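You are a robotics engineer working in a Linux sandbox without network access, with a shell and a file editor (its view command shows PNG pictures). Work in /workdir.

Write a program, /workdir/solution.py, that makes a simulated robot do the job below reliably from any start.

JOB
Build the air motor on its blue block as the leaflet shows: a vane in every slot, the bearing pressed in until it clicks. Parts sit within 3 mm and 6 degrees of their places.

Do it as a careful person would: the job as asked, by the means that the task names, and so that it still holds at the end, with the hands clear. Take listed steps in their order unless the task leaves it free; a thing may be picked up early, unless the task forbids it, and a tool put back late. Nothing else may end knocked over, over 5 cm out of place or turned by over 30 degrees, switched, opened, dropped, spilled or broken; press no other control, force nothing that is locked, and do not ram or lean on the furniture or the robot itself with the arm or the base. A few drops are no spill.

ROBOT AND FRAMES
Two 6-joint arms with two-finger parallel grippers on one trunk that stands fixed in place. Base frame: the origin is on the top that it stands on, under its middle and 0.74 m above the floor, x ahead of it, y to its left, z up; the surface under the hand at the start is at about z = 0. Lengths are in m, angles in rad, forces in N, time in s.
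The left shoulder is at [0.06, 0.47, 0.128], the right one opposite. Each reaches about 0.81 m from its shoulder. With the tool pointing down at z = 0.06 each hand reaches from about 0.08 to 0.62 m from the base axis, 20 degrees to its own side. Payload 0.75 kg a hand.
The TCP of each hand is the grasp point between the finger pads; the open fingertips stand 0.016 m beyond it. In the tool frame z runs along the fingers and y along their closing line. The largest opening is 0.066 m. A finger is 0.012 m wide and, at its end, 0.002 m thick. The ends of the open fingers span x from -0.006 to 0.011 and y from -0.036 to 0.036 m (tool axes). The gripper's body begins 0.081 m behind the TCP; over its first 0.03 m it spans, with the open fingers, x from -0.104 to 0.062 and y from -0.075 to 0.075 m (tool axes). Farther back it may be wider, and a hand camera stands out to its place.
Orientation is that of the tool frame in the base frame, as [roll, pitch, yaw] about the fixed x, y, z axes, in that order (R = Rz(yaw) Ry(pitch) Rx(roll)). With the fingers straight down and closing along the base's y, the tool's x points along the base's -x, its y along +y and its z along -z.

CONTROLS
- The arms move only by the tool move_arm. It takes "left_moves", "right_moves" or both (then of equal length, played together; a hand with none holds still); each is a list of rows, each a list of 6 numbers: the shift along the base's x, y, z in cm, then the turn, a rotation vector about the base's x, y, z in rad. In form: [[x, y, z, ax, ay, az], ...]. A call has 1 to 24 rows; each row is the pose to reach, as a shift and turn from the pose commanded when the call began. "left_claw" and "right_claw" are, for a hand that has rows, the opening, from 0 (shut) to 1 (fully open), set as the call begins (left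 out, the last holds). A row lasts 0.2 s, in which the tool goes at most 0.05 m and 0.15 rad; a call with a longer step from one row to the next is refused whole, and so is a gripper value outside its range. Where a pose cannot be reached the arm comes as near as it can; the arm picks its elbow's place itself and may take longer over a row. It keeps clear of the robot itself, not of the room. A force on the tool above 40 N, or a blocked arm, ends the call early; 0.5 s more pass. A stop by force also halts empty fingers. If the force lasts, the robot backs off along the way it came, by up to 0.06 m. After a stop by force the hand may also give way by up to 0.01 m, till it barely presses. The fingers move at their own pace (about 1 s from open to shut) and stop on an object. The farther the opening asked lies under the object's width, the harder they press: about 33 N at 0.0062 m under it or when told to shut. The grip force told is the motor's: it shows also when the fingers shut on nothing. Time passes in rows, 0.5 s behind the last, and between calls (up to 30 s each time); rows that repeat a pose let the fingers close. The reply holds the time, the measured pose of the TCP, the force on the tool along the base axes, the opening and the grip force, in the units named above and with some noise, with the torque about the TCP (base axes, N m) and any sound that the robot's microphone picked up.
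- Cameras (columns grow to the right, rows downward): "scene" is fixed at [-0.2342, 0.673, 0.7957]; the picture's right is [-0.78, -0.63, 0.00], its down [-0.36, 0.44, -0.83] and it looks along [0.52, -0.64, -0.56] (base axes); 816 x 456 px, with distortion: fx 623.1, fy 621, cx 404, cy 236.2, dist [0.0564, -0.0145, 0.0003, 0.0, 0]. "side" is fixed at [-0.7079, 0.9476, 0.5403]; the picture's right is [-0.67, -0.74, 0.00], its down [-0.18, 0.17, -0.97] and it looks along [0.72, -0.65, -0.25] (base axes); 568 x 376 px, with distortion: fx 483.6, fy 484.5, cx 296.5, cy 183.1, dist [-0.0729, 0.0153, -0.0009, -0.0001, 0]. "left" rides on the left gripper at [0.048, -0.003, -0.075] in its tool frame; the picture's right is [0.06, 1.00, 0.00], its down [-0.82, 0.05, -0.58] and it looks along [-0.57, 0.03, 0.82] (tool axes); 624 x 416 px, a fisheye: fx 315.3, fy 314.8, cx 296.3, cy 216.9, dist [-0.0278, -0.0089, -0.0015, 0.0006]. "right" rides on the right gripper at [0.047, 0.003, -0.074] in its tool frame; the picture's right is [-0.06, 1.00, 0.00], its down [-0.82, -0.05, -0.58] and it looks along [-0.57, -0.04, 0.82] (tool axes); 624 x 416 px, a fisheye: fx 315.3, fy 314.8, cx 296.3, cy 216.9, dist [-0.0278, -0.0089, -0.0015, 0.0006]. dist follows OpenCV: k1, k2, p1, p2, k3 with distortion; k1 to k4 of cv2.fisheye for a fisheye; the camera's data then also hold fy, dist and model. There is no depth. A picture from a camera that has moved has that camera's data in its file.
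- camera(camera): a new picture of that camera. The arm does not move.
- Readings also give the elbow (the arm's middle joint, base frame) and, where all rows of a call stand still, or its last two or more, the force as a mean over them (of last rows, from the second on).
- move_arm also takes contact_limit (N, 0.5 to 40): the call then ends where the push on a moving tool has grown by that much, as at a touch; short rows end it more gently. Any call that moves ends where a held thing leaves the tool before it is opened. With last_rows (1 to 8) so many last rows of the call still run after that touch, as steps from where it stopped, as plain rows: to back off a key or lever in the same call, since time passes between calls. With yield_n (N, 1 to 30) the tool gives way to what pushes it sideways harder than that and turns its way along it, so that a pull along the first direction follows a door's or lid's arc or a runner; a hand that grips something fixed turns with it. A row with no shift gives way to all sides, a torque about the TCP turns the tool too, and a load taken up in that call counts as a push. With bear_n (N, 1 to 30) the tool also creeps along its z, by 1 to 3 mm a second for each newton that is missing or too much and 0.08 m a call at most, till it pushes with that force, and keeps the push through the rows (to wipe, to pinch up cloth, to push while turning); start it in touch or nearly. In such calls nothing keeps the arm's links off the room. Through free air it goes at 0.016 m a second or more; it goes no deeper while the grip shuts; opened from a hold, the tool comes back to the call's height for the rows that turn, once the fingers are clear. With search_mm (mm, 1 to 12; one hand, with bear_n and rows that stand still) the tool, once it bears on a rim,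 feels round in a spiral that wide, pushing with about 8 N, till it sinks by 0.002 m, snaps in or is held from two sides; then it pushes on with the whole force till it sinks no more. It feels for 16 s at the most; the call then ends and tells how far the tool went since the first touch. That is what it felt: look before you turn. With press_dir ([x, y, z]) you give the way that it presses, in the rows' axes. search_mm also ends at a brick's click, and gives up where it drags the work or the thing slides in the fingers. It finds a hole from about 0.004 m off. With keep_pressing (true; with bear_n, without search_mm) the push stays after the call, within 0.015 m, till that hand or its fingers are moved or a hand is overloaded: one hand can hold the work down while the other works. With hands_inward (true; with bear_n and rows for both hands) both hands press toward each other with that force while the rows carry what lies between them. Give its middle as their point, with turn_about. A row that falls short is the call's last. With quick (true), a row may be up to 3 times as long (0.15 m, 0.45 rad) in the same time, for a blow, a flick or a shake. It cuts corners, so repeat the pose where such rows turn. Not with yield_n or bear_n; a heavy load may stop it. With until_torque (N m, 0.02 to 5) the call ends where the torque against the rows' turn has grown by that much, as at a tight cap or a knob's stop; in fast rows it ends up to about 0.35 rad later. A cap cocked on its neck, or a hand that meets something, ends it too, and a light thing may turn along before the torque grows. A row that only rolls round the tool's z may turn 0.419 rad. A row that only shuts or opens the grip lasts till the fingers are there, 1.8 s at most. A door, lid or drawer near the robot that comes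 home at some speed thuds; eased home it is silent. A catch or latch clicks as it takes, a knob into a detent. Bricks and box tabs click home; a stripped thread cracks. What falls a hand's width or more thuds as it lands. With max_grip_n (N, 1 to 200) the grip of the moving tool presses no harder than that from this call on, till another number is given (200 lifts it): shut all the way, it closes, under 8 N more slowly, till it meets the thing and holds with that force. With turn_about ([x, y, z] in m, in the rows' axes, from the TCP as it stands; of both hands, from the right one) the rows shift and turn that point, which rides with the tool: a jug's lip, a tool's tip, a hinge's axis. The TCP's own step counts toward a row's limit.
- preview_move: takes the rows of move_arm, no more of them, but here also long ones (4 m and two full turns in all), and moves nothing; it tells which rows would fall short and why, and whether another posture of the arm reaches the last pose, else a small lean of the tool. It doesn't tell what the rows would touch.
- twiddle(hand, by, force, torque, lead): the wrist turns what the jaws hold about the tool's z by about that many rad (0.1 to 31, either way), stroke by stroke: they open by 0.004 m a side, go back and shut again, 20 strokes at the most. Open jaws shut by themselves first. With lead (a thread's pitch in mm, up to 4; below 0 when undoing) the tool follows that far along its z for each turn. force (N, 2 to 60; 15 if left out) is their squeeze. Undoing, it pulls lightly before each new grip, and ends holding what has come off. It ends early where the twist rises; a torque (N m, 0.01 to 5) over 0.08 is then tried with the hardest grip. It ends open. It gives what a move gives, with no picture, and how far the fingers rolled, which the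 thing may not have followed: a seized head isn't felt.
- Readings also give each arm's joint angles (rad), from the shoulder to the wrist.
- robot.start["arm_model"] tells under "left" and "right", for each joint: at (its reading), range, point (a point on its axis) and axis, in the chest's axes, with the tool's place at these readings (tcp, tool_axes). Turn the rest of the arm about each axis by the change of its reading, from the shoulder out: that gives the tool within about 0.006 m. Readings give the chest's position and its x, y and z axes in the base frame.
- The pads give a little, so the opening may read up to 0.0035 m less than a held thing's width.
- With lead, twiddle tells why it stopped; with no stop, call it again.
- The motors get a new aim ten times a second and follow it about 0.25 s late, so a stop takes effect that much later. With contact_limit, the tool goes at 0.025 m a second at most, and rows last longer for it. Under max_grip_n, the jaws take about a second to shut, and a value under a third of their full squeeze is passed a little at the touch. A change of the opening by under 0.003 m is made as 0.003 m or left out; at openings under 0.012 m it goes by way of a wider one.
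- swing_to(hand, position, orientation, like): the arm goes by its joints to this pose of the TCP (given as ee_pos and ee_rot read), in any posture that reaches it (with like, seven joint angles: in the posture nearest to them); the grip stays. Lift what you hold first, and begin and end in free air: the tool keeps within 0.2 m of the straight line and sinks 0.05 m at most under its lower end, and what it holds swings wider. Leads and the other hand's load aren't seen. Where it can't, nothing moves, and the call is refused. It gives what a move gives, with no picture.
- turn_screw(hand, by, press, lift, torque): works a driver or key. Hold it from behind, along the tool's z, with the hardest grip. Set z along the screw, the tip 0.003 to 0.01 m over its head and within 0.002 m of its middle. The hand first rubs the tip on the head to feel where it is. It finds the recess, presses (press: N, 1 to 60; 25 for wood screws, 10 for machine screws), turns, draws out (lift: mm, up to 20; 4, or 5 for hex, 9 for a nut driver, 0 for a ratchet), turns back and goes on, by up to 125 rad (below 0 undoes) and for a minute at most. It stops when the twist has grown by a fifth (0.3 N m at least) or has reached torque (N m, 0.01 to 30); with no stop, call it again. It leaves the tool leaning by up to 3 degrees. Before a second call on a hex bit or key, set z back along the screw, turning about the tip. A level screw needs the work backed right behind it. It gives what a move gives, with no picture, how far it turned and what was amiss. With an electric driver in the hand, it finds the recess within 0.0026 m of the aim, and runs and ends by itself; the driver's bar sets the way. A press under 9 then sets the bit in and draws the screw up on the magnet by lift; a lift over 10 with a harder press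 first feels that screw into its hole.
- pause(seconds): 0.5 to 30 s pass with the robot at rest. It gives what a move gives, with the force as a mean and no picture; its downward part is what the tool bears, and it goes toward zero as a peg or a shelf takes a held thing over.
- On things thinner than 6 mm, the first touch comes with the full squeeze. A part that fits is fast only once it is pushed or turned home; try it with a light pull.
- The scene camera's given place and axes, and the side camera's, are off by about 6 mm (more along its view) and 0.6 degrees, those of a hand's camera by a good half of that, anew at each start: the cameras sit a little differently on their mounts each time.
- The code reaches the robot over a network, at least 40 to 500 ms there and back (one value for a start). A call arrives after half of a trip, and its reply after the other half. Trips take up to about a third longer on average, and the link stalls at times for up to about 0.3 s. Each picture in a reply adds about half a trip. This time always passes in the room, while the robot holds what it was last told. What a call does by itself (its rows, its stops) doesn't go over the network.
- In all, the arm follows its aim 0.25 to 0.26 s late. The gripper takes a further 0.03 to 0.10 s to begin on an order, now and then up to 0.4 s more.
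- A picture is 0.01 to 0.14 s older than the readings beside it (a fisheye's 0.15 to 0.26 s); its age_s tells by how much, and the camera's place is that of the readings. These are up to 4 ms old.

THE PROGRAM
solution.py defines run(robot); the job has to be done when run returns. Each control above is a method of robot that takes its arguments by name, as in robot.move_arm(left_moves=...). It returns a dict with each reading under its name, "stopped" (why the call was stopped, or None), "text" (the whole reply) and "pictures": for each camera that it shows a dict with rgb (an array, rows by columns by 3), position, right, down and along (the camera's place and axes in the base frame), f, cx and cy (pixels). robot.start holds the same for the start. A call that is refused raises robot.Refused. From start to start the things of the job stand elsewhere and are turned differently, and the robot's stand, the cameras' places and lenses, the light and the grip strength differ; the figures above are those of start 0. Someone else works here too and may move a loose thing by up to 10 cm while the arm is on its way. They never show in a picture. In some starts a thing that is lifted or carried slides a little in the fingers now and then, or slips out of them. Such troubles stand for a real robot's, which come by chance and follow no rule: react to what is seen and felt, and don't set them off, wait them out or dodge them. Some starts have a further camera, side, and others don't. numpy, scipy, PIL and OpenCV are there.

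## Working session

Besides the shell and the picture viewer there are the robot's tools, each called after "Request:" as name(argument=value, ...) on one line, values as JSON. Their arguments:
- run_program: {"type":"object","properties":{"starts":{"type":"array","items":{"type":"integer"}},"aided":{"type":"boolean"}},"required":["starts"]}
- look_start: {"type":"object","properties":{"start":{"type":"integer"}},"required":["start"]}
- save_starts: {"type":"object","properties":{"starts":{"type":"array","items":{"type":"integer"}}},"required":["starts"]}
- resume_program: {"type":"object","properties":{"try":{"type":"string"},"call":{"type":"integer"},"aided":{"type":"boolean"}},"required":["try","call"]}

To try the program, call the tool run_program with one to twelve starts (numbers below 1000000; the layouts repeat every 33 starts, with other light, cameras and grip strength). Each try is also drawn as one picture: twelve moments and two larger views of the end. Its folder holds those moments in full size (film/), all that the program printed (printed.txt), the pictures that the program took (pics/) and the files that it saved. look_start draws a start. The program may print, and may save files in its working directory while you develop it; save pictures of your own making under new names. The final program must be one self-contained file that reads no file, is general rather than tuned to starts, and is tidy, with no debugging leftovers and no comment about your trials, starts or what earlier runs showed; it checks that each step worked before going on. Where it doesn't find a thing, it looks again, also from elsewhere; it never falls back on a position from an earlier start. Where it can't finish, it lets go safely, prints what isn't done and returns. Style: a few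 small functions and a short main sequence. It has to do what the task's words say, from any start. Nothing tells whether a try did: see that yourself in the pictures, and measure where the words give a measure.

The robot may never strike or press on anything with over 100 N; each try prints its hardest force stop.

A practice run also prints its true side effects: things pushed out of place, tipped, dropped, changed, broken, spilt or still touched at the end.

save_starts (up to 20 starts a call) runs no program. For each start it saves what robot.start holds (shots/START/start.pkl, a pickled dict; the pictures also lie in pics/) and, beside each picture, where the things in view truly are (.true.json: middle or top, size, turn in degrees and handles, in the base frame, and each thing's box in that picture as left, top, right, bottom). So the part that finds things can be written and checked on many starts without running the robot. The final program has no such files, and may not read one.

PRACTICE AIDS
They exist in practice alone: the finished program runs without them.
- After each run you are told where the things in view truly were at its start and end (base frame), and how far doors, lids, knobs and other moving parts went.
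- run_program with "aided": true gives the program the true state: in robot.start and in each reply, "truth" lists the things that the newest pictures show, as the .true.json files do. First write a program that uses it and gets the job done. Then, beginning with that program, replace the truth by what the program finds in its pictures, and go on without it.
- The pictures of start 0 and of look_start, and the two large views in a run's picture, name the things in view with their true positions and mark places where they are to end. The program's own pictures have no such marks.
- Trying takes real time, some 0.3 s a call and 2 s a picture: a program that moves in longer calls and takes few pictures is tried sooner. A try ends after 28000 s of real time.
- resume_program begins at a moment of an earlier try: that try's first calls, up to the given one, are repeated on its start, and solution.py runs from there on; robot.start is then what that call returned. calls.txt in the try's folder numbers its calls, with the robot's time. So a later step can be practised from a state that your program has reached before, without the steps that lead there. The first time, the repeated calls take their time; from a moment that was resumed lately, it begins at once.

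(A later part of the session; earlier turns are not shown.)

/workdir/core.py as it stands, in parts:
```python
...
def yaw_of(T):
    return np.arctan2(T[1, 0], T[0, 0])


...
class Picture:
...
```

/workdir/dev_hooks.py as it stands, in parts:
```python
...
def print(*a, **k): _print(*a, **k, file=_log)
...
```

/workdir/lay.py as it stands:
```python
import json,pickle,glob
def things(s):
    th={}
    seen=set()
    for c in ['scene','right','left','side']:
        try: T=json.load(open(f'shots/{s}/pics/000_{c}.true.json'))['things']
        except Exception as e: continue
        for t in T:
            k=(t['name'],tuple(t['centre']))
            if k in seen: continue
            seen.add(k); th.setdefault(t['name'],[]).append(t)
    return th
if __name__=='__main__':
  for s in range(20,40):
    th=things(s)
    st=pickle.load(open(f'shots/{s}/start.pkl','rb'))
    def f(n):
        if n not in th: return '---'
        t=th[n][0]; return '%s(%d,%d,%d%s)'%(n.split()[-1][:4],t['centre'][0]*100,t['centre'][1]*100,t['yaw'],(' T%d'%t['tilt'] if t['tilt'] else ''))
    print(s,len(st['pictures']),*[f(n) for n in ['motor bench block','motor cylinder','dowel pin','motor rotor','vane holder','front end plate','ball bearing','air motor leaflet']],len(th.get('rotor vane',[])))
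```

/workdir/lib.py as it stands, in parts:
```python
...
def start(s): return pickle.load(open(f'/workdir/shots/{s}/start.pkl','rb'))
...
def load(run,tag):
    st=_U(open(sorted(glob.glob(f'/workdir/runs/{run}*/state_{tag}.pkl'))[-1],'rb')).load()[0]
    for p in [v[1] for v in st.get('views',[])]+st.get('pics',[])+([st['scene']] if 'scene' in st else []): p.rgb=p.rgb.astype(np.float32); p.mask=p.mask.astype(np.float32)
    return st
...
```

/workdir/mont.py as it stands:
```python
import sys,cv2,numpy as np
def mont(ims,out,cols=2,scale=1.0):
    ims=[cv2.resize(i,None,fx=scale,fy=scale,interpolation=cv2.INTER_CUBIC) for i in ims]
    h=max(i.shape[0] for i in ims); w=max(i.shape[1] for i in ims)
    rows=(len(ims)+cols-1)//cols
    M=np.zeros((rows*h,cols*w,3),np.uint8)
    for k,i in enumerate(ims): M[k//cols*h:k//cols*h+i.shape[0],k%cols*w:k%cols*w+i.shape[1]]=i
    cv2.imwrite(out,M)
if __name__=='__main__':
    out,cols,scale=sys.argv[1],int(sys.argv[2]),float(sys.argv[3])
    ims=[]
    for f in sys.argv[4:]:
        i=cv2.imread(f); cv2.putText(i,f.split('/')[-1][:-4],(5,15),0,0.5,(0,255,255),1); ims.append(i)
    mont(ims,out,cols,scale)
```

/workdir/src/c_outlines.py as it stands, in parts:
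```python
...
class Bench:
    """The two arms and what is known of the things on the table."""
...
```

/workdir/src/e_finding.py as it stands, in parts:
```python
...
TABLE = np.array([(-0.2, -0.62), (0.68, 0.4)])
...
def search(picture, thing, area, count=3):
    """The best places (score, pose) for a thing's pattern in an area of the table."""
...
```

Request:
run_program(starts=[199,200,201,202,203,204,205,206,207,208,209,210], aided=false)

```text
start 199: the program crashed; ended at 1019 s after 534 calls; force stops 0; side effects: motor vane5 is still touched; picture: runs/067_start199/film.png
truly, at the start (base frame, m): motor bench block middle [0.155, 0.015, 0.017], turned -52.0 degrees; motor cylinder middle [0.305, -0.106, 0.023], turned -164.0 degrees; dowel pin middle [0.285, 0.052, 0.039], turned -96.0 degrees; motor rotor middle [0.203, 0.165, 0.02], turned -98.0 degrees; rotor vane middle [0.313, -0.281, 0.028], turned -11.0 degrees; rotor vane middle [0.306, -0.317, 0.028], turned -11.0 degrees; rotor vane middle [0.299, -0.352, 0.028], turned -11.0 degrees; rotor vane middle [0.293, -0.387, 0.028], turned -11.0 degrees; rotor vane middle [0.286, -0.423, 0.028], turned -11.0 degrees; rotor vane middle [0.28, -0.458, 0.028], turned -11.0 degrees; front end plate middle [0.4, -0.215, 0.006], turned -116.0 degrees; ball bearing middle [0.167, -0.269, 0.004], turned 124.0 degrees; vane holder middle [0.296, -0.37, 0.009], turned -101.0 degrees; fuse stand middle [0.275, 0.79, 0.007], turned 0.0 degrees
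truly, at the end (base frame, m): motor bench block middle [0.155, 0.015, 0.017], turned -52.0 degrees; motor cylinder middle [0.155, 0.015, 0.053], turned -51.0 degrees; dowel pin middle [0.174, 0.03, 0.048], turned -141.0 degrees; motor rotor middle [0.155, 0.015, 0.061], turned -22.0 degrees; rotor vane middle [0.312, -0.283, 0.028], turned -10.0 degrees; rotor vane middle [0.306, -0.318, 0.028], turned -10.0 degrees; rotor vane middle [0.299, -0.354, 0.028], turned -10.0 degrees; rotor vane middle [0.293, -0.389, 0.028], turned -10.0 degrees; rotor vane middle [0.286, -0.424, 0.028], turned -10.0 degrees; rotor vane middle [0.142, 0.014, 0.097], turned 8.0 degrees; front end plate middle [0.4, -0.215, 0.006], turned -116.0 degrees; ball bearing middle [0.167, -0.269, 0.004], turned 124.0 degrees; rotor holder middle [0.289, 0.091, 0.01], turned -96.0 degrees; fuse stand middle [0.275, 0.79, 0.007], turned 0.0 degrees; vane holder middle [0.296, -0.371, 0.009], turned -100.0 degrees; air motor leaflet middle [0.584, -0.035, 0.133], turned -99.0 degrees
Traceback (most recent call last):
  File "solution.py", line 1701, in run
    attempt(bench, step)
    ~~~~~~~^^^^^^^^^^^^^
  File "solution.py", line 1690, in attempt
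    return step(bench)
  File "solution.py", line 1618, in set_vane
    arm, grip = install(bench, vane, bench.rotor, [VANE_HOMES[k] for k in free], (49, 41, 34, 29), (0.7, 0.45, 3, 20, 20))
                ~~~~~~~^^^^^^^^^^^^^^^^^^^^^^^^^^^^^^^^^^^^^^^^^^^^^^^^^^^^^^^^^^^^^^^^^^^^^^^^^^^^^^^^^^^^^^^^^^^^^^^^^^^
  File "solution.py", line 1474, in install
    home = insert(part.parent, part, parent, homes, stops, tolerance)
  File "solution.py", line 1354, in insert
    arm.rise(stops[0] + 0.015 - miss(part.pose, place(0))[2])
                                                ~~~~~^^^
  File "solution.py", line 1342, in place
    return pose([*(NUDGES[misses] @ arm.pose[:2, :2].T * MM), 0]) @ parent.pose @ lean @ up(height) @ home
                   ~~~~~~^^^^^^^^
IndexError: index 8 is out of bounds for axis 0 with size 8

start 200: the program ran to its end; ended at 1531 s after 581 calls; force stops 0; side effects: none; picture: runs/067_start200/film.png
truly, at the start (base frame, m): motor bench block middle [0.391, -0.175, 0.017], turned -9.0 degrees; motor cylinder middle [0.167, 0.115, 0.023], turned -35.0 degrees; dowel pin middle [0.294, 0.171, 0.039], turned -76.0 degrees; motor rotor middle [0.203, 0.005, 0.042], turned -158.0 degrees; rotor vane middle [0.196, -0.077, 0.028], turned 21.0 degrees; rotor vane middle [0.209, -0.111, 0.028], turned 21.0 degrees; rotor vane middle [0.221, -0.144, 0.028], turned 21.0 degrees; rotor vane middle [0.234, -0.178, 0.028], turned 21.0 degrees; rotor vane middle [0.247, -0.211, 0.028], turned 21.0 degrees; rotor vane middle [0.26, -0.245, 0.028], turned 21.0 degrees; front end plate middle [0.329, -0.348, 0.006], turned 44.0 degrees; ball bearing middle [0.393, 0.038, 0.004], turned -54.0 degrees; vane holder middle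 [0.228, -0.161, 0.009], turned -69.0 degrees; rotor holder middle [0.285, 0.208, 0.01], turned -76.0 degrees; air motor leaflet middle [0.577, -0.027, 0.133], turned -89.0 degrees
truly, at the end (base frame, m): motor bench block middle [0.391, -0.175, 0.017], turned -9.0 degrees; motor cylinder middle [0.167, 0.115, 0.023], turned -35.0 degrees; dowel pin middle [0.294, 0.171, 0.039], turned -76.0 degrees; motor rotor middle [0.203, 0.005, 0.042], turned -158.0 degrees; rotor vane middle [0.196, -0.077, 0.028], turned 21.0 degrees; rotor vane middle [0.209, -0.111, 0.028], turned 21.0 degrees; rotor vane middle [0.221, -0.144, 0.028], turned 21.0 degrees; rotor vane middle [0.234, -0.178, 0.028], turned 21.0 degrees; rotor vane middle [0.247, -0.211, 0.028], turned 21.0 degrees; rotor vane middle [0.26, -0.245, 0.028], turned 21.0 degrees; front end plate middle [0.329, -0.348, 0.006], turned 44.0 degrees; ball bearing middle [0.393, 0.038, 0.004], turned -54.0 degrees
Stopped, as the cylinder and the rotor cannot be found. Not done: find parts, set pin, set cylinder, press pin, set rotor, square rotor, set vane, set vane, set vane, set vane, set vane, set vane, check vanes, set plate, set bearing, press bearing

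start 201: the program ran to its end; ended at 1171 s after 624 calls; force stops 0; side effects: none; picture: runs/067_start201/film.png
truly, at the start (base frame, m): motor bench block middle [0.208, 0.001, 0.017], turned 85.0 degrees; motor cylinder middle [0.087, 0.166, 0.023], turned 28.0 degrees; dowel pin middle [0.21, 0.256, 0.039], turned -103.0 degrees; motor rotor middle [0.326, 0.108, 0.042], turned -131.0 degrees; rotor vane middle [0.052, -0.161, 0.028], turned 31.0 degrees; rotor vane middle [0.071, -0.192, 0.028], turned 31.0 degrees; rotor vane middle [0.089, -0.222, 0.028], turned 31.0 degrees; rotor vane middle [0.108, -0.253, 0.028], turned 31.0 degrees; rotor vane middle [0.126, -0.284, 0.028], turned 31.0 degrees; rotor vane middle [0.145, -0.315, 0.028], turned 31.0 degrees; front end plate middle [0.248, -0.207, 0.006], turned 157.0 degrees; ball bearing middle [0.283, -0.099, 0.004], turned 35.0 degrees; vane holder middle [0.099, -0.238, 0.009], turned -59.0 degrees; rotor holder middle [0.219, 0.293, 0.01], turned -103.0 degrees; air motor leaflet middle [0.491, -0.061, 0.133], turned -88.0 degrees
truly, at the end (base frame, m): motor bench block middle [0.208, 0.001, 0.017], turned 85.0 degrees; motor cylinder middle [0.208, 0.001, 0.053], turned 84.0 degrees; motor rotor middle [0.208, 0.001, 0.061], turned -153.0 degrees; rotor vane middle [0.207, -0.013, 0.052], turned 85.0 degrees; rotor vane middle [0.194, -0.006, 0.052], turned 26.0 degrees; rotor vane middle [0.22, -0.007, 0.052], turned 146.0 degrees; rotor vane middle [0.196, 0.009, 0.052], turned -34.0 degrees; rotor vane middle [0.209, 0.015, 0.052], turned 85.0 degrees; rotor vane middle [0.22, 0.007, 0.052], turned 26.0 degrees; front end plate middle [0.208, 0.002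, 0.081], turned 84.0 degrees; ball bearing middle [0.208, 0.002, 0.085], turned 25.0 degrees; rotor holder middle [0.218, 0.292, 0.01], turned -103.0 degrees

start 202: the program ran to its end; ended at 470 s after 202 calls; force stops 4, the hardest at 49 N; side effects: none; picture: runs/067_start202/film.png
truly, at the start (base frame, m): motor bench block middle [0.16, -0.153, 0.017], turned 112.0 degrees; motor cylinder middle [0.16, 0.152, 0.023], turned 179.0 degrees; dowel pin middle [0.07, 0.217, 0.039], turned -57.0 degrees; motor rotor middle [0.085, 0.098, 0.042], turned -174.0 degrees; rotor vane middle [0.044, -0.094, 0.028], turned -1.0 degrees; rotor vane middle [0.043, -0.13, 0.028], turned -1.0 degrees; rotor vane middle [0.043, -0.166, 0.028], turned -1.0 degrees; rotor vane middle [0.042, -0.202, 0.028], turned -1.0 degrees; rotor vane middle [0.041, -0.238, 0.028], turned -1.0 degrees; rotor vane middle [0.041, -0.274, 0.028], turned -1.0 degrees; front end plate middle [-0.115, -0.004, 0.006], turned -42.0 degrees; ball bearing middle [0.21, 0.01, 0.004], turned -135.0 degrees; air motor leaflet middle [0.358, -0.049, 0.133], turned -89.0 degrees; vane holder middle [0.042, -0.184, 0.009], turned -91.0 degrees; rotor holder middle [0.049, 0.248, 0.01], turned -57.0 degrees
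truly, at the end (base frame, m): motor bench block middle [0.159, -0.153, 0.017], turned 112.0 degrees; motor cylinder middle [0.114, 0.105, 0.023], turned 165.0 degrees; dowel pin middle [0.136, -0.163, 0.054], turned 55.0 degrees; motor rotor middle [0.068, 0.093, 0.042], turned -175.0 degrees; rotor vane middle [0.044, -0.094, 0.028], turned -1.0 degrees; rotor vane middle [0.043, -0.13, 0.028], turned -1.0 degrees; rotor vane middle [0.043, -0.166, 0.028], turned -1.0 degrees; rotor vane middle [0.042, -0.202, 0.028], turned -1.0 degrees; rotor vane middle [0.041, -0.238, 0.028], turned -1.0 degrees; rotor vane middle [0.041, -0.274, 0.028], turned -1.0 degrees; front end plate middle [-0.115, -0.004, 0.006], turned -42.0 degrees; ball bearing middle [0.143, 0.023, 0.004], turned -71.0 degrees
Stopped, as the arm met something on its way. Not done: set cylinder, press pin, set rotor, square rotor, set vane, set vane, set vane, set vane, set vane, set vane, check vanes, set plate, set bearing, press bearing

start 203: the program ran to its end; ended at 1195 s after 596 calls; force stops 0; side effects: none; picture: runs/067_start203/film.png
truly, at the start (base frame, m): motor bench block middle [0.303, 0.003, 0.017], turned 131.0 degrees; motor cylinder middle [0.11, -0.109, 0.023], turned 115.0 degrees; dowel pin middle [0.262, 0.154, 0.039], turned -120.0 degrees; motor rotor middle [0.156, -0.025, 0.042], turned -142.0 degrees; rotor vane middle [0.205, -0.273, 0.028], turned 28.0 degrees; rotor vane middle [0.222, -0.305, 0.028], turned 28.0 degrees; rotor vane middle [0.239, -0.337, 0.028], turned 28.0 degrees; rotor vane middle [0.255, -0.369, 0.028], turned 28.0 degrees; rotor vane middle [0.272, -0.401, 0.028], turned 28.0 degrees; rotor vane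 middle [0.289, -0.433, 0.028], turned 28.0 degrees; front end plate middle [0.205, -0.139, 0.006], turned -142.0 degrees; ball bearing middle [0.302, -0.19, 0.004], turned 67.0 degrees; vane holder middle [0.247, -0.353, 0.009], turned -62.0 degrees; rotor holder middle [0.281, 0.187, 0.01], turned -120.0 degrees; air motor leaflet middle [0.521, -0.124, 0.133], turned -92.0 degrees; fuse stand middle [0.225, 0.79, 0.007], turned 0.0 degrees
truly, at the end (base frame, m): motor bench block middle [0.303, 0.003, 0.017], turned 131.0 degrees; motor cylinder middle [0.304, 0.003, 0.053], turned 132.0 degrees; dowel pin middle [0.285, -0.013, 0.049], turned -80.0 degrees; motor rotor middle [0.304, 0.003, 0.061], turned -168.0 degrees; rotor vane middle [0.299, -0.01, 0.052], turned 72.0 degrees; rotor vane middle [0.289, 0.0, 0.052], turned 11.0 degrees; rotor vane middle [0.313, -0.008, 0.052], turned 132.0 degrees; rotor vane middle [0.308, 0.016, 0.052], turned 72.0 degrees; rotor vane middle [0.317, 0.006, 0.052], turned 12.0 degrees; rotor vane middle [0.294, 0.013, 0.052], turned 132.0 degrees; front end plate middle [0.304, 0.003, 0.081], turned 132.0 degrees; ball bearing middle [0.304, 0.003, 0.085], turned 76.0 degrees; vane holder middle [0.251, -0.355, 0.009], turned -63.0 degrees; fuse stand middle [0.225, 0.79, 0.007], turned 0.0 degrees

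start 204: the program ran to its end; ended at 1171 s after 660 calls; force stops 0; side effects: none; picture: runs/067_start204/film.png
truly, at the start (base frame, m): motor bench block middle [0.136, -0.108, 0.017], turned 164.0 degrees; motor cylinder middle [0.232, 0.04, 0.023], turned -34.0 degrees; dowel pin middle [0.201, 0.16, 0.039], turned -126.0 degrees; motor rotor middle [0.306, 0.167, 0.02], turned 58.0 degrees; rotor vane middle [0.297, -0.277, 0.028], turned 15.0 degrees; rotor vane middle [0.306, -0.312, 0.028], turned 15.0 degrees; rotor vane middle [0.316, -0.347, 0.028], turned 15.0 degrees; rotor vane middle [0.325, -0.381, 0.028], turned 15.0 degrees; rotor vane middle [0.334, -0.416, 0.028], turned 15.0 degrees; rotor vane middle [0.343, -0.451, 0.028], turned 15.0 degrees; front end plate middle [0.403, -0.121, 0.006], turned 126.0 degrees; ball bearing middle [0.429, -0.379, 0.004], turned -16.0 degrees; vane holder middle [0.32, -0.364, 0.009], turned -75.0 degrees; air motor leaflet middle [0.587, -0.136, 0.133], turned -93.0 degrees; rotor holder middle [0.223, 0.191, 0.01], turned -126.0 degrees; fuse stand middle [0.275, 0.79, 0.007], turned 0.0 degrees
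truly, at the end (base frame, m): motor bench block middle [0.136, -0.108, 0.017], turned 164.0 degrees; motor cylinder middle [0.136, -0.108, 0.053], turned 165.0 degrees; motor rotor middle [0.136, -0.108, 0.061], turned -18.0 degrees; rotor vane middle [0.139, -0.122, 0.052], turned 103.0 degrees; rotor vane middle [0.125, -0.118, 0.052], turned 44.0 degrees; rotor vane middle [0.123, -0.104, 0.052], turned -16.0 degrees; rotor vane middle [0.15, -0.112, 0.052], turned 160.0 degrees; rotor vane middle [0.147, -0.099, 0.052], turned -136.0 degrees; rotor vane middle [0.133, -0.094, 0.052], turned -77.0 degrees; front end plate middle [0.136, -0.108, 0.081], turned 164.0 degrees; ball bearing middle [0.136, -0.108, 0.085], turned 61.0 degrees; vane holder middle [0.323, -0.365, 0.009], turned -75.0 degrees; fuse stand middle [0.275, 0.79, 0.007], turned 0.0 degrees

start 205: the program ran to its end; ended at 1427 s after 667 calls; force stops 0; side effects: none; picture: runs/067_start205/film.png
truly, at the start (base frame, m): motor bench block middle [0.382, -0.178, 0.017], turned 57.0 degrees; motor cylinder middle [0.178, 0.049, 0.023], turned -100.0 degrees; dowel pin middle [0.267, 0.173, 0.039], turned -81.0 degrees; motor rotor middle [0.193, -0.074, 0.042], turned 34.0 degrees; rotor vane middle [0.158, -0.187, 0.028], turned -1.0 degrees; rotor vane middle [0.157, -0.223, 0.028], turned -1.0 degrees; rotor vane middle [0.157, -0.259, 0.028], turned -1.0 degrees; rotor vane middle [0.156, -0.295, 0.028], turned -1.0 degrees; rotor vane middle [0.156, -0.331, 0.028], turned -1.0 degrees; rotor vane middle [0.155, -0.367, 0.028], turned -1.0 degrees; front end plate middle [0.401, -0.385, 0.006], turned -40.0 degrees; ball bearing middle [0.318, -0.465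, 0.004], turned -165.0 degrees; rotor holder middle [0.261, 0.211, 0.01], turned -81.0 degrees; vane holder middle [0.156, -0.277, 0.009], turned -91.0 degrees; fuse stand middle [0.275, 0.79, 0.007], turned 0.0 degrees
truly, at the end (base frame, m): motor bench block middle [0.382, -0.178, 0.017], turned 57.0 degrees; motor cylinder middle [0.382, -0.177, 0.053], turned 57.0 degrees; dowel pin middle [0.361, -0.164, 0.048], turned 180.0 degrees; motor rotor middle [0.382, -0.178, 0.061], turned -123.0 degrees; rotor vane middle [0.389, -0.191, 0.052], turned -61.0 degrees; rotor vane middle [0.374, -0.19, 0.052], turned 60.0 degrees; rotor vane middle [0.399, -0.178, 0.052], turned -180.0 degrees; rotor vane middle [0.367, -0.177, 0.052], turned 0.0 degrees; rotor vane middle [0.391, -0.164, 0.052], turned -120.0 degrees; rotor vane middle [0.375, -0.164, 0.052], turned 119.0 degrees; front end plate middle [0.382, -0.177, 0.081], turned 57.0 degrees; ball bearing middle [0.382, -0.177, 0.085], turned -140.0 degrees; vane holder middle [0.184, -0.261, 0.009], turned -91.0 degrees

start 206: the program ran to its end; ended at 1117 s after 592 calls; force stops 0; side effects: none; picture: runs/067_start206/film.png
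truly, at the start (base frame, m): motor bench block middle [0.298, -0.091, 0.017], turned 156.0 degrees; motor cylinder middle [0.116, -0.002, 0.023], turned 47.0 degrees; dowel pin middle [0.308, 0.137, 0.039], turned -78.0 degrees; motor rotor middle [0.354, 0.044, 0.042], turned 88.0 degrees; rotor vane middle [0.29, -0.224, 0.028], turned -8.0 degrees; rotor vane middle [0.285, -0.26, 0.028], turned -8.0 degrees; rotor vane middle [0.28, -0.295, 0.028], turned -8.0 degrees; rotor vane middle [0.275, -0.331, 0.028], turned -8.0 degrees; rotor vane middle [0.27, -0.367, 0.028], turned -8.0 degrees; rotor vane middle [0.265, -0.402, 0.028], turned -8.0 degrees; front end plate middle [0.183, -0.314, 0.006], turned -176.0 degrees; ball bearing middle [0.368, -0.267, 0.004], turned -42.0 degrees; rotor holder middle [0.3, 0.174, 0.01], turned -78.0 degrees; air motor leaflet middle [0.543, -0.029, 0.133], turned -90.0 degrees; vane holder middle [0.277, -0.313, 0.009], turned -98.0 degrees
truly, at the end (base frame, m): motor bench block middle [0.298, -0.091, 0.017], turned 156.0 degrees; motor cylinder middle [0.298, -0.091, 0.053], turned 155.0 degrees; dowel pin middle [0.288, -0.113, 0.048], turned -54.0 degrees; motor rotor middle [0.298, -0.09, 0.061], turned 98.0 degrees; rotor vane middle [0.309, -0.082, 0.052], turned 38.0 degrees; rotor vane middle [0.296, -0.077, 0.052], turned -82.0 degrees; rotor vane middle [0.311, -0.096, 0.052], turned 159.0 degrees; rotor vane middle [0.283, -0.085, 0.052], turned -21.0 degrees; rotor vane middle [0.3, -0.106, 0.052], turned 98.0 degrees; rotor vane middle [0.287, -0.099, 0.052], turned 37.0 degrees; front end plate middle [0.298, -0.09, 0.081], turned 156.0 degrees; ball bearing middle [0.298, -0.09, 0.085], turned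 -6.0 degrees; fuse stand middle [0.225, 0.74, 0.007], turned 0.0 degrees; vane holder middle [0.275, -0.32, 0.009], turned -98.0 degrees

start 207: the program ran to its end; ended at 1092 s after 595 calls; force stops 0; side effects: none; picture: runs/067_start207/film.png
truly, at the start (base frame, m): motor bench block middle [0.354, -0.122, 0.017], turned 73.0 degrees; motor cylinder middle [0.115, 0.097, 0.023], turned -130.0 degrees; dowel pin middle [0.313, 0.188, 0.039], turned -102.0 degrees; motor rotor middle [0.135, 0.231, 0.042], turned -101.0 degrees; rotor vane middle [0.358, -0.266, 0.028], turned 12.0 degrees; rotor vane middle [0.366, -0.301, 0.028], turned 12.0 degrees; rotor vane middle [0.373, -0.336, 0.028], turned 12.0 degrees; rotor vane middle [0.381, -0.371, 0.028], turned 12.0 degrees; rotor vane middle [0.389, -0.407, 0.028], turned 12.0 degrees; rotor vane middle [0.397, -0.442, 0.028], turned 12.0 degrees; front end plate middle [0.106, -0.069, 0.006], turned 140.0 degrees; ball bearing middle [0.275, -0.523, 0.004], turned 156.0 degrees; rotor holder middle [0.321, 0.225, 0.01], turned -102.0 degrees; air motor leaflet middle [0.556, -0.107, 0.133], turned -88.0 degrees; vane holder middle [0.377, -0.354, 0.009], turned -78.0 degrees
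truly, at the end (base frame, m): motor bench block middle [0.354, -0.122, 0.017], turned 73.0 degrees; motor cylinder middle [0.354, -0.123, 0.053], turned 73.0 degrees; motor rotor middle [0.354, -0.122, 0.061], turned -166.0 degrees; rotor vane middle [0.35, -0.138, 0.052], turned 74.0 degrees; rotor vane middle [0.34, -0.126, 0.052], turned 15.0 degrees; rotor vane middle [0.344, -0.112, 0.052], turned -45.0 degrees; rotor vane middle [0.364, -0.133, 0.052], turned 133.0 degrees; rotor vane middle [0.368, -0.119, 0.052], turned -166.0 degrees; rotor vane middle [0.357, -0.109, 0.052], turned -105.0 degrees; front end plate middle [0.354, -0.122, 0.081], turned 74.0 degrees; ball bearing middle [0.354, -0.122, 0.085], turned -132.0 degrees; vane holder middle [0.378, -0.356, 0.009], turned -78.0 degrees; fuse stand middle [0.275, 0.79, 0.007], turned 0.0 degrees

start 208: the program ran to its end; ended at 1380 s after 632 calls; force stops 0; side effects: none; picture: runs/067_start208/film.png
truly, at the start (base frame, m): motor bench block middle [0.295, -0.085, 0.017], turned 6.0 degrees; motor cylinder middle [0.17, 0.295, 0.023], turned 91.0 degrees; dowel pin middle [0.274, 0.055, 0.039], turned -107.0 degrees; motor rotor middle [0.381, 0.04, 0.042], turned -132.0 degrees; rotor vane middle [0.154, -0.16, 0.028], turned 6.0 degrees; rotor vane middle [0.158, -0.196, 0.028], turned 6.0 degrees; rotor vane middle [0.161, -0.232, 0.028], turned 6.0 degrees; rotor vane middle [0.165, -0.268, 0.028], turned 6.0 degrees; rotor vane middle [0.168, -0.303, 0.028], turned 6.0 degrees; rotor vane middle [0.172, -0.339, 0.028], turned 6.0 degrees; front end plate middle [0.306, -0.431, 0.006], turned 24.0 degrees; ball bearing middle [0.298, -0.243, 0.004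], turned -22.0 degrees; fuse stand middle [0.225, 0.74, 0.007], turned 0.0 degrees; vane holder middle [0.163, -0.25, 0.009], turned -84.0 degrees; rotor holder middle [0.285, 0.091, 0.01], turned -107.0 degrees; air motor leaflet middle [0.55, -0.095, 0.133], turned -84.0 degrees
truly, at the end (base frame, m): motor bench block middle [0.295, -0.085, 0.017], turned 6.0 degrees; motor cylinder middle [0.295, -0.084, 0.053], turned 4.0 degrees; dowel pin middle [0.293, -0.06, 0.048], turned -119.0 degrees; motor rotor middle [0.295, -0.084, 0.061], turned -114.0 degrees; rotor vane middle [0.289, -0.098, 0.052], turned 65.0 degrees; rotor vane middle [0.281, -0.086, 0.052], turned 5.0 degrees; rotor vane middle [0.304, -0.097, 0.052], turned 126.0 degrees; rotor vane middle [0.287, -0.073, 0.052], turned -54.0 degrees; rotor vane middle [0.309, -0.083, 0.052], turned 6.0 degrees; rotor vane middle [0.301, -0.072, 0.052], turned -115.0 degrees; front end plate middle [0.295, -0.084, 0.081], turned 6.0 degrees; ball bearing middle [0.295, -0.084, 0.085], turned -15.0 degrees; fuse stand middle [0.225, 0.74, 0.007], turned 0.0 degrees; vane holder middle [0.166, -0.245, 0.009], turned -84.0 degrees

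start 209: the program ran to its end; ended at 1026 s after 612 calls; force stops 0; side effects: none; picture: runs/067_start209/film.png
truly, at the start (base frame, m): motor bench block middle [0.355, -0.111, 0.017], turned 89.0 degrees; motor cylinder middle [0.323, -0.24, 0.023], turned 157.0 degrees; dowel pin middle [0.284, 0.188, 0.039], turned -118.0 degrees; motor rotor middle [0.348, 0.034, 0.042], turned 120.0 degrees; rotor vane middle [0.167, -0.264, 0.028], turned 17.0 degrees; rotor vane middle [0.177, -0.298, 0.028], turned 17.0 degrees; rotor vane middle [0.187, -0.332, 0.028], turned 17.0 degrees; rotor vane middle [0.198, -0.367, 0.028], turned 17.0 degrees; rotor vane middle [0.208, -0.401, 0.028], turned 17.0 degrees; rotor vane middle [0.219, -0.436, 0.028], turned 17.0 degrees; front end plate middle [0.323, -0.351, 0.006], turned -35.0 degrees; ball bearing middle [0.249, -0.154, 0.004], turned -82.0 degrees; vane holder middle [0.193, -0.35, 0.009], turned -73.0 degrees; rotor holder middle [0.302, 0.222, 0.01], turned -118.0 degrees; fuse stand middle [0.275, 0.79, 0.007], turned 0.0 degrees; air motor leaflet middle [0.55, -0.084, 0.133], turned -85.0 degrees
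truly, at the end (base frame, m): motor bench block middle [0.355, -0.111, 0.017], turned 89.0 degrees; motor cylinder middle [0.354, -0.11, 0.053], turned 90.0 degrees; dowel pin middle [0.33, -0.11, 0.048], turned -61.0 degrees; motor rotor middle [0.355, -0.111, 0.061], turned -150.0 degrees; rotor vane middle [0.37, -0.12, 0.052], turned 146.0 degrees; rotor vane middle [0.368, -0.103, 0.052], turned -153.0 degrees; rotor vane middle [0.355, -0.127, 0.052], turned 87.0 degrees; rotor vane middle [0.355, -0.096, 0.052], turned -92.0 degrees; rotor vane middle [0.342, -0.118, 0.052], turned 27.0 degrees; rotor vane middle [0.341, -0.103, 0.052], turned 147.0 degrees; front end plate middle [0.355, -0.111, 0.081], turned 89.0 degrees; ball bearing middle [0.355, -0.111, 0.085], turned -82.0 degrees; vane holder middle [0.197, -0.349, 0.009], turned -74.0 degrees; fuse stand middle [0.275, 0.79, 0.007], turned 0.0 degrees

start 210: the program ran to its end; ended at 1175 s after 631 calls; force stops 0; side effects: none; picture: runs/067_start210/film.png
truly, at the start (base frame, m): motor bench block middle [0.198, -0.223, 0.017], turned 94.0 degrees; motor cylinder middle [0.223, -0.102, 0.023], turned 129.0 degrees; dowel pin middle [0.366, -0.014, 0.039], turned -69.0 degrees; motor rotor middle [0.365, 0.161, 0.042], turned -170.0 degrees; rotor vane middle [0.272, -0.355, 0.028], turned -15.0 degrees; rotor vane middle [0.263, -0.389, 0.028], turned -15.0 degrees; rotor vane middle [0.253, -0.424, 0.028], turned -15.0 degrees; rotor vane middle [0.244, -0.459, 0.028], turned -15.0 degrees; rotor vane middle [0.235, -0.494, 0.028], turned -15.0 degrees; rotor vane middle [0.226, -0.529, 0.028], turned -15.0 degrees; front end plate middle [0.402, -0.209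, 0.006], turned 63.0 degrees; ball bearing middle [0.376, -0.406, 0.004], turned -71.0 degrees; vane holder middle [0.249, -0.442, 0.009], turned -105.0 degrees; air motor leaflet middle [0.606, -0.307, 0.133], turned -93.0 degrees; fuse stand middle [0.275, 0.69, 0.007], turned 0.0 degrees
truly, at the end (base frame, m): motor bench block middle [0.198, -0.223, 0.017], turned 94.0 degrees; motor cylinder middle [0.198, -0.223, 0.053], turned 93.0 degrees; dowel pin middle [0.174, -0.224, 0.048], turned -117.0 degrees; motor rotor middle [0.198, -0.223, 0.061], turned 154.0 degrees; rotor vane middle [0.21, -0.215, 0.052], turned -146.0 degrees; rotor vane middle [0.197, -0.209, 0.052], turned -86.0 degrees; rotor vane middle [0.185, -0.217, 0.052], turned -26.0 degrees; rotor vane middle [0.211, -0.229, 0.052], turned 154.0 degrees; rotor vane middle [0.199, -0.239, 0.052], turned 94.0 degrees; rotor vane middle [0.186, -0.231, 0.052], turned 34.0 degrees; front end plate middle [0.198, -0.222, 0.081], turned 93.0 degrees; ball bearing middle [0.198, -0.222, 0.085], turned -11.0 degrees; vane holder middle [0.248, -0.449, 0.009], turned -104.0 degrees; fuse stand middle [0.275, 0.69, 0.007], turned 0.0 degrees
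```

```bash
cd /workdir; ls runs/067_start202 runs/067_start202/pics | head -30; ls runs/067_start202/pics | wc -l; grep -n -i "stop" runs/067_start202/calls.txt | cut -c1-300 | head; tail -60 runs/067_start202/calls.txt | cut -c1-160
```

```text
runs/067_start202:
calls.txt
film
film.png
pics
printed.txt
solution.py

runs/067_start202/pics:
000_left.json
000_left.png
000_right.json
000_right.png
000_scene.json
000_scene.png
000_side.json
000_side.png
001_scene.json
001_scene.png
008_scene.json
008_scene.png
013_left.json
013_left.png
015_left.json
015_left.png
018_left.json
018_left.png
022_left.json
022_left.png
026_left.json
138
143 339.3 s camera
144 340.9 s move_arm
145 343.2 s move_arm
146 345.0 s move_arm
147 345.3 s camera
148 351.2 s move_arm
149 352.2 s move_arm
150 352.5 s camera
151 358.4 s move_arm
152 360.9 s move_arm
153 361.2 s camera
154 367.3 s move_arm
155 372.8 s move_arm
156 373.1 s camera
157 376.0 s move_arm
158 376.3 s camera
159 378.4 s move_arm
160 379.6 s move_arm
161 379.9 s camera
162 382.0 s move_arm
163 384.1 s move_arm
164 384.4 s camera
165 390.7 s move_arm
166 391.9 s move_arm
167 393.6 s move_arm
168 395.2 s move_arm
169 396.7 s move_arm
170 397.7 s move_arm
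171 399.2 s move_arm
172 401.4 s move_arm
173 402.6 s move_arm
174 407.1 s move_arm
175 407.4 s camera
176 409.7 s move_arm
177 415.4 s move_arm
178 416.7 s move_arm
179 422.4 s move_arm
180 426.2 s move_arm
181 427.4 s move_arm
182 428.7 s move_arm
183 429.9 s move_arm
184 431.1 s move_arm
185 436.9 s move_arm
186 440.1 s move_arm
187 445.2 s move_arm
188 446.4 s move_arm
189 447.7 s move_arm
190 449.0 s move_arm
191 450.2 s move_arm
192 452.2 s move_arm
193 453.4 s move_arm
194 454.6 s move_arm
195 455.8 s move_arm
196 457.1 s move_arm
197 458.9 s move_arm
198 460.1 s move_arm
199 461.4 s move_arm
200 462.6 s move_arm
201 463.9 s move_arm
202 469.3 s move_arm
```

View /workdir/runs/067_start202/film.png

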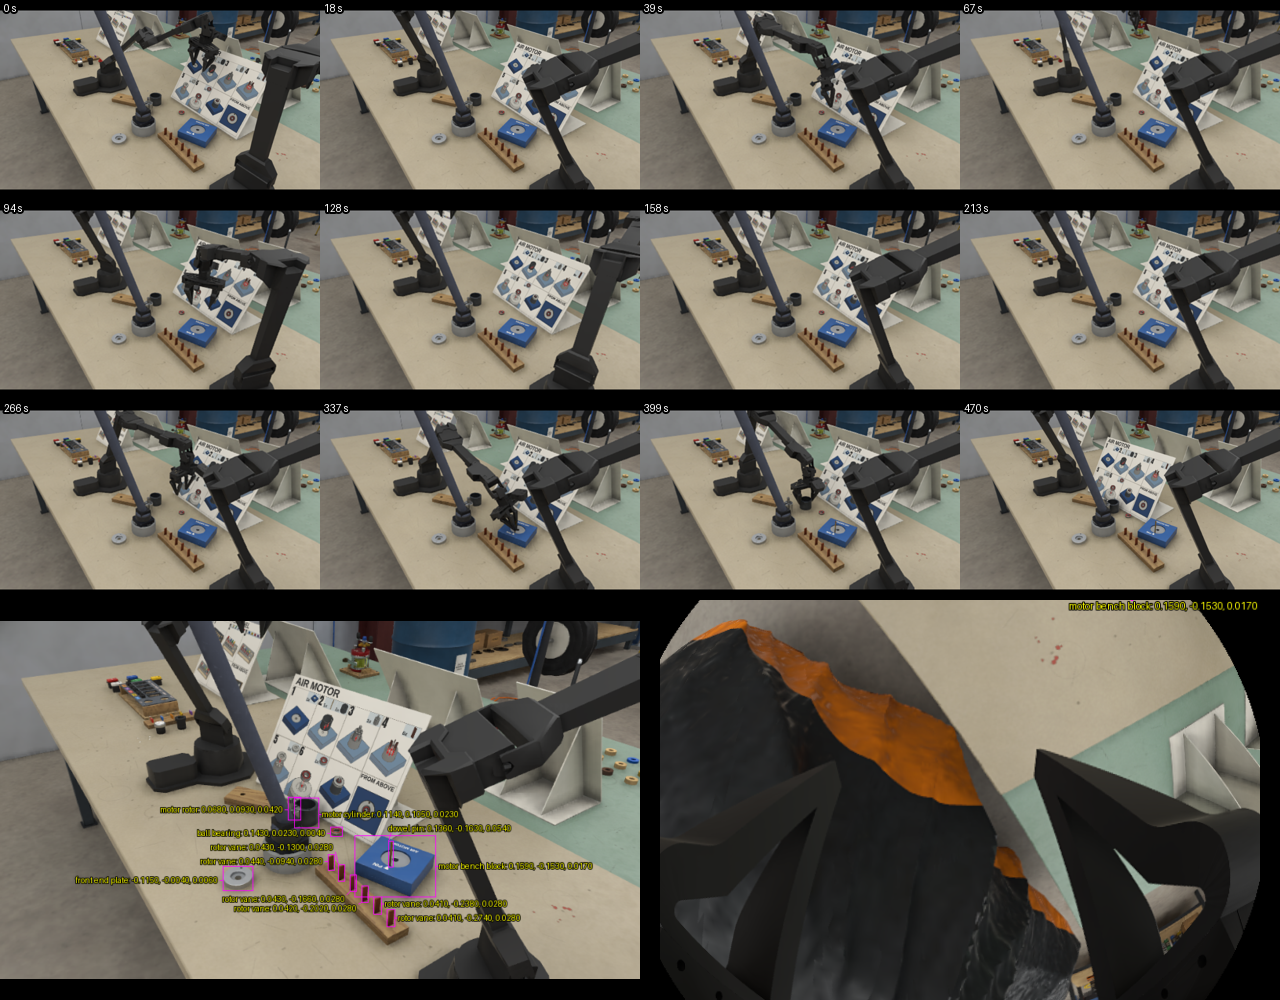

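```bash
cd /workdir && ls runs/067_start202/film; python - <<'E'
import cv2,glob,numpy as np
f=sorted(glob.glob('runs/067_start202/film/*'))
ims=[cv2.imread(x) for x in f]
print([i.shape for i in ims])
a=[cv2.resize(i[:400,150:700],None,fx=1.15,fy=1.15) for i in ims[-4:] if i.shape[1]>=700][:3]
p=sorted(glob.glob('runs/067_start202/pics/*.png'))[-2:]
print(p)
b=np.hstack([cv2.imread(x) for x in p])
top=np.hstack(a[:2]); top=cv2.resize(top,(b.shape[1],int(top.shape[0]*b.shape[1]/top.shape[1])))
cv2.imwrite('v/a.png',np.vstack([top,b]))
p=sorted(glob.glob('runs/067_start200/pics/*.png')); print(len(p), [x[-13:] for x in p[:60]])
E
```

```text
00_0s.png
01_18s.png
02_39s.png
03_67s.png
04_94s.png
05_128s.png
06_158s.png
07_213s.png
08_266s.png
09_337s.png
10_399s.png
11_470s.png
[(400, 640, 3), (400, 640, 3), (400, 640, 3), (400, 640, 3), (400, 640, 3), (400, 640, 3), (400, 640, 3), (400, 640, 3), (400, 640, 3), (400, 640, 3), (400, 640, 3), (400, 640, 3)]
['runs/067_start202/pics/198_left.png', 'runs/067_start202/pics/210_left.png']Traceback (most recent call last):
  File "<stdin>", line 9, in <module>
    return _nx.concatenate(arrs, 1, dtype=dtype, casting=casting)
           ~~~~~~~~~~~~~~~^^^^^^^^^^^^^^^^^^^^^^^^^^^^^^^^^^^^^^^
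ValueError: need at least one array to concatenate
```

View /workdir/v/a.png

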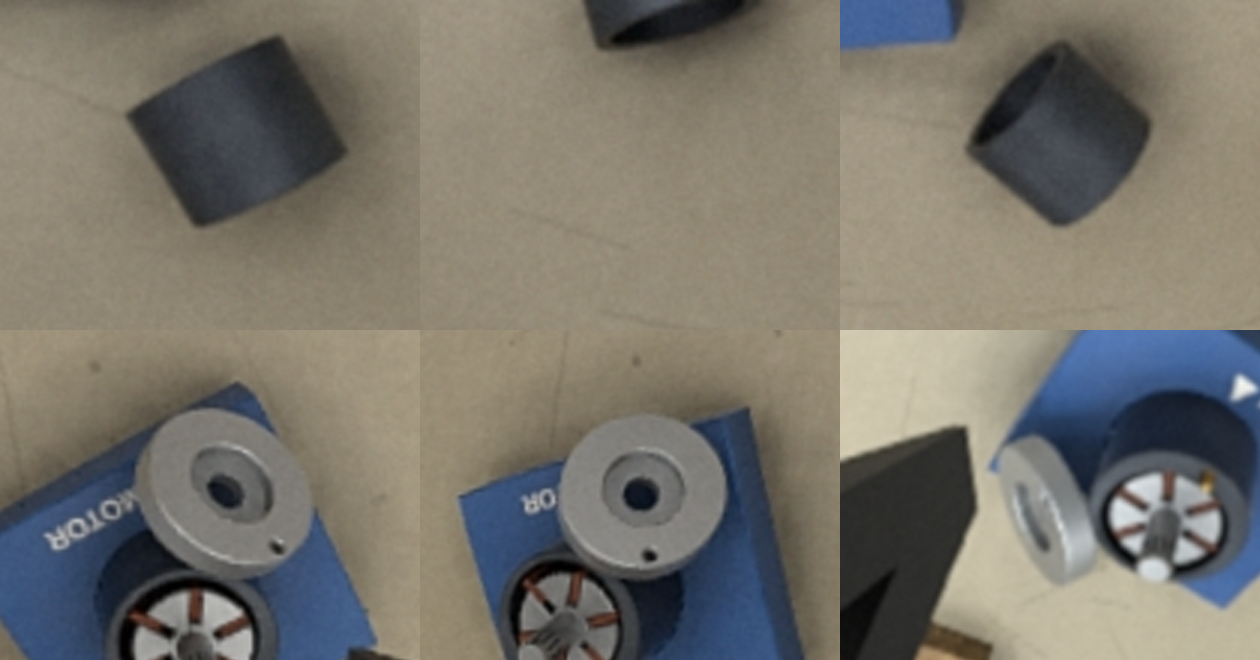

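```bash
cd /workdir && python - <<'E'
import cv2,glob,numpy as np
f=sorted(glob.glob('runs/067_start202/film/*'))
a=[cv2.resize(cv2.imread(x)[20:300,120:510],(624,448),interpolation=cv2.INTER_CUBIC) for x in f[-2:]]
p=sorted(glob.glob('runs/067_start202/pics/*.png'))[-2:]
b=np.hstack([cv2.imread(x) for x in p])
cv2.imwrite('v/a.png',np.vstack([np.hstack(a),b]))
p=sorted(glob.glob('runs/067_start200/pics/*.png')); print(len(p), [x.split('/')[-1][:-4] for x in p[:50]])
E
```

```text
213 ['000_left', '000_right', '000_scene', '000_side', '001_scene', '008_scene', '012_left', '015_left', '018_left', '022_left', '026_left', '029_left', '036_right', '039_right', '042_right', '046_right', '049_right', '051_right', '054_right', '057_right', '059_right', '062_right', '064_right', '067_right', '069_right', '072_right', '074_right', '081_left', '083_left', '086_left', '088_left', '090_left', '093_left', '099_right', '104_left', '109_right', '112_right', '114_right', '116_right', '119_right', '124_left', '130_right', '132_right', '134_right', '136_right', '139_right', '144_left', '148_right', '151_right', '153_right']
```

View /workdir/v/a.png

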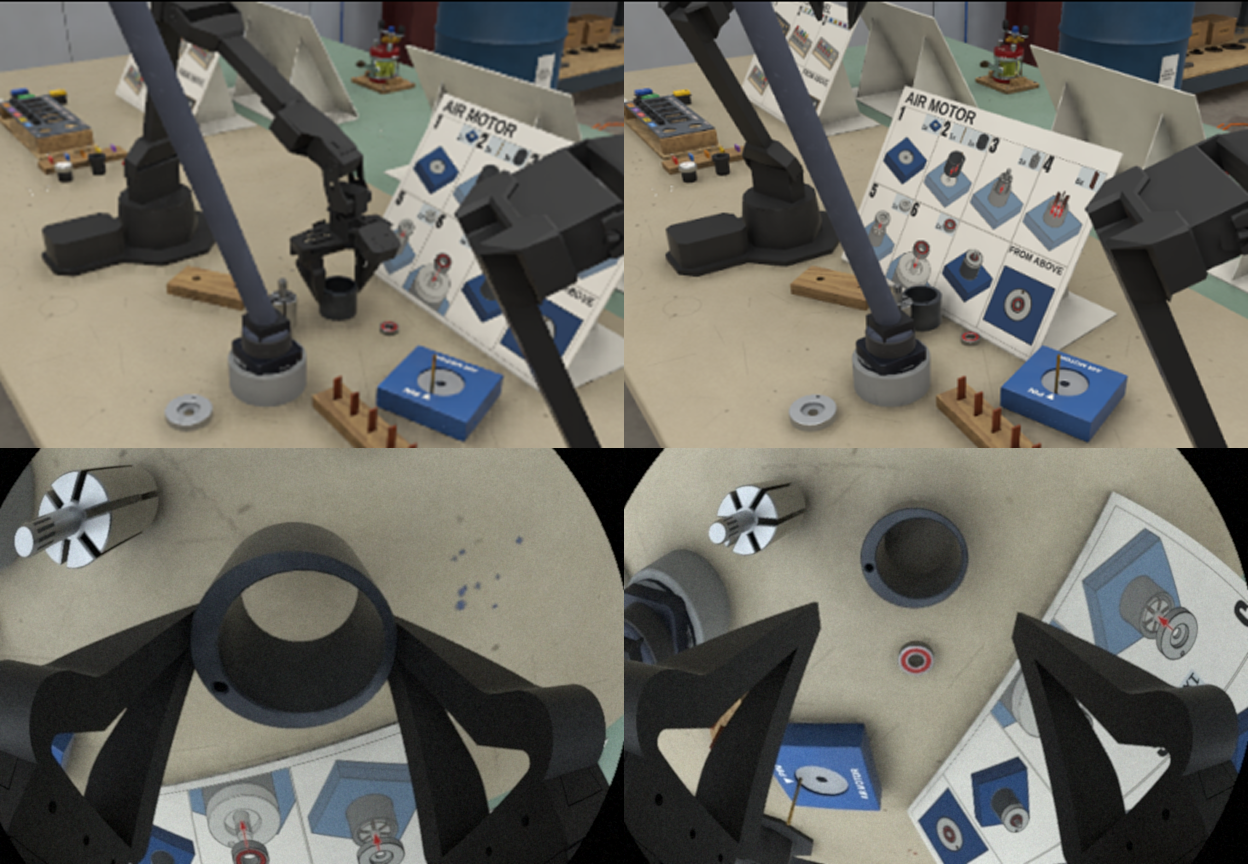

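```bash
cd /workdir && cat lib.py; cat > t60.py <<'E'
from lib import *
import json
def pic(run, name):
    d = json.load(open(f'runs/{run}/pics/{name}.json')); d['rgb'] = cv2.imread(f'runs/{run}/pics/{name}.png')[..., ::-1]; return d
if __name__ == '__main__':
    class R: start = start(4)
    b = Bench(R)
    for n in ('001_scene', '008_scene'):
        d = pic('067_start202', n); p = Picture(d)
        for t in (b.leaflet, b.block):
            print(n, t.name, [(round(float(s), 2), at[:2, 3].round(3), round(np.degrees(yaw_of(at)))) for s, at in search(p, t, TABLE)])
E
python t60.py; python - <<'E'
import cv2,glob,numpy as np
n=['012_left','029_left','081_left','088_left','090_left','124_left','144_left','130_right','132_right']
a=[cv2.putText(cv2.resize(cv2.imread(f'/workdir/runs/067_start200/pics/{x}.png'),(468,312),interpolation=cv2.INTER_AREA),x,(150,20),0,.6,(0,255,255),1) for x in n]
cv2.imwrite('/workdir/v/a.png',np.vstack([np.hstack(a[i:i+3]) for i in (0,3,6)]))
E
```

```text
import glob,pickle,json
LASTSCORE=[]; exec(''.join(l for f in sorted(glob.glob('/workdir/src/*.py')) for l in open(f) if not l.rstrip().endswith('#D') or 'LASTSCORE' in l))
from mont import mont
from lay import things as true_things
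np.set_printoptions(precision=2,suppress=True,linewidth=180)
def start(s): return pickle.load(open(f'/workdir/shots/{s}/start.pkl','rb'))
def draw(pic,uvs,scale=2,crop=None):
    im=cv2.resize(pic.rgb[...,::-1].astype(np.uint8),None,fx=scale,fy=scale,interpolation=cv2.INTER_CUBIC)
    for k,uv in enumerate(uvs):
        for u in uv:
            if np.all(np.abs(u)<5000): cv2.circle(im,tuple(int(x) for x in np.round((u+.5)*scale-.5)),1,[(0,255,0),(0,0,255),(0,255,255),(255,0,255)][k%4],-1)
    if crop is not None: im=im[int(crop[1]*scale):int(crop[3]*scale),int(crop[0]*scale):int(crop[2]*scale)]
    return im
def tflat(t,z=0): return flat(t['centre'][0],t['centre'][1],np.radians(t['yaw']),z)
class _U(pickle.Unpickler):
    def persistent_load(s,k): return None if k=='robot' else globals()[k[2:]]
def load(run,tag):
    st=_U(open(sorted(glob.glob(f'/workdir/runs/{run}*/state_{tag}.pkl'))[-1],'rb')).load()[0]
    for p in [v[1] for v in st.get('views',[])]+st.get('pics',[])+([st['scene']] if 'scene' in st else []): p.rgb=p.rgb.astype(np.float32); p.mask=p.mask.astype(np.float32)
    return st
class Fake:
    def __init__(s,n): s.start=start(n)
def layout(n):
    """Bench with true places (things hidden in start pictures are taken from the same layout's other shots)."""
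    b=Bench(Fake(n)); th=true_things(n)
    extra=json.load(open('/workdir/extra.json')) if glob.glob('/workdir/extra.json') else {}
    for t,name in ((b.block,'motor bench block'),(b.cylinder,'motor cylinder'),(b.rotor,'motor rotor'),(b.plate,'front end plate'),(b.bearing,'ball bearing'),(b.holder,'vane holder'),(b.leaflet,'air motor leaflet'),(b.stand,'dowel pin')):
        if name in th: t.put(None,tflat(th[name][0]),LYING); t.truth=th[name][0]
    if b.stand.at is not None:
        b.stand.at=b.stand.at@pose((-.038,0,0)); b.pin.put(b.stand,pose((.038,0,.005)),LYING)
    if b.holder.at is not None:
        for k,v in enumerate(b.vanes): v.put(b.holder,flat(0.036*(k-2.5),0,np.pi/2,0.006),LYING)
    for t, v in ((b.pin, (4, 68, 27, 24)), (b.cylinder, (58, 45, 30, 66)), (b.rotor, (12, 83, 70, 34)), (b.plate, (57.5, 12, 6.5, 66)), (b.bearing, (28, 8, 6, 46)), *[(v, (3, 44, 36, 20)) for v in b.vanes]):
        t.width, t.height, t.hold, t.opening = np.array(v) * MM
    return b
def shot(run, call):
    """camera data of a call of a run"""
    import os
    run=sorted(glob.glob('/workdir/runs/'+run+'*'))[-1]
    calls=[int(l.split()[0]) for l in open(run+'/calls.txt') if l.split()[-1]=='camera']
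    files=[f for f in sorted(glob.glob(run+'/pics/*.png'), key=lambda f: int(os.path.basename(f).split('_')[0])) if not os.path.basename(f).startswith('000')]
    f=files[calls[-len(files):].index(call)]
    d=json.load(open(f[:-4]+'.json')); d['rgb']=cv2.imread(f)[...,::-1]; return d
class Replay:
    def __init__(s,d): s.d=d
    def camera(s,camera): return dict(pictures={camera:s.d})
001_scene leaflet [(0.71, array([-0.18,  0.3 ]), -89), (0.71, array([-0.18,  0.38]), -89), (0.71, array([-0.18,  0.34]), -88)]
001_scene block [(0.73, array([ 0.16, -0.15]), 21), (0.4, array([ 0.33, -0.18]), 7), (0.39, array([0.12, 0.16]), 144)]
008_scene leaflet [(0.72, array([-0.18,  0.33]), -89), (0.72, array([-0.18,  0.28]), -88), (0.72, array([-0.18,  0.38]), -89)]
008_scene block [(0.73, array([ 0.16, -0.15]), 21), (0.39, array([0.12, 0.16]), 144), (0.37, array([ 0.13, -0.16]), 117)]
```

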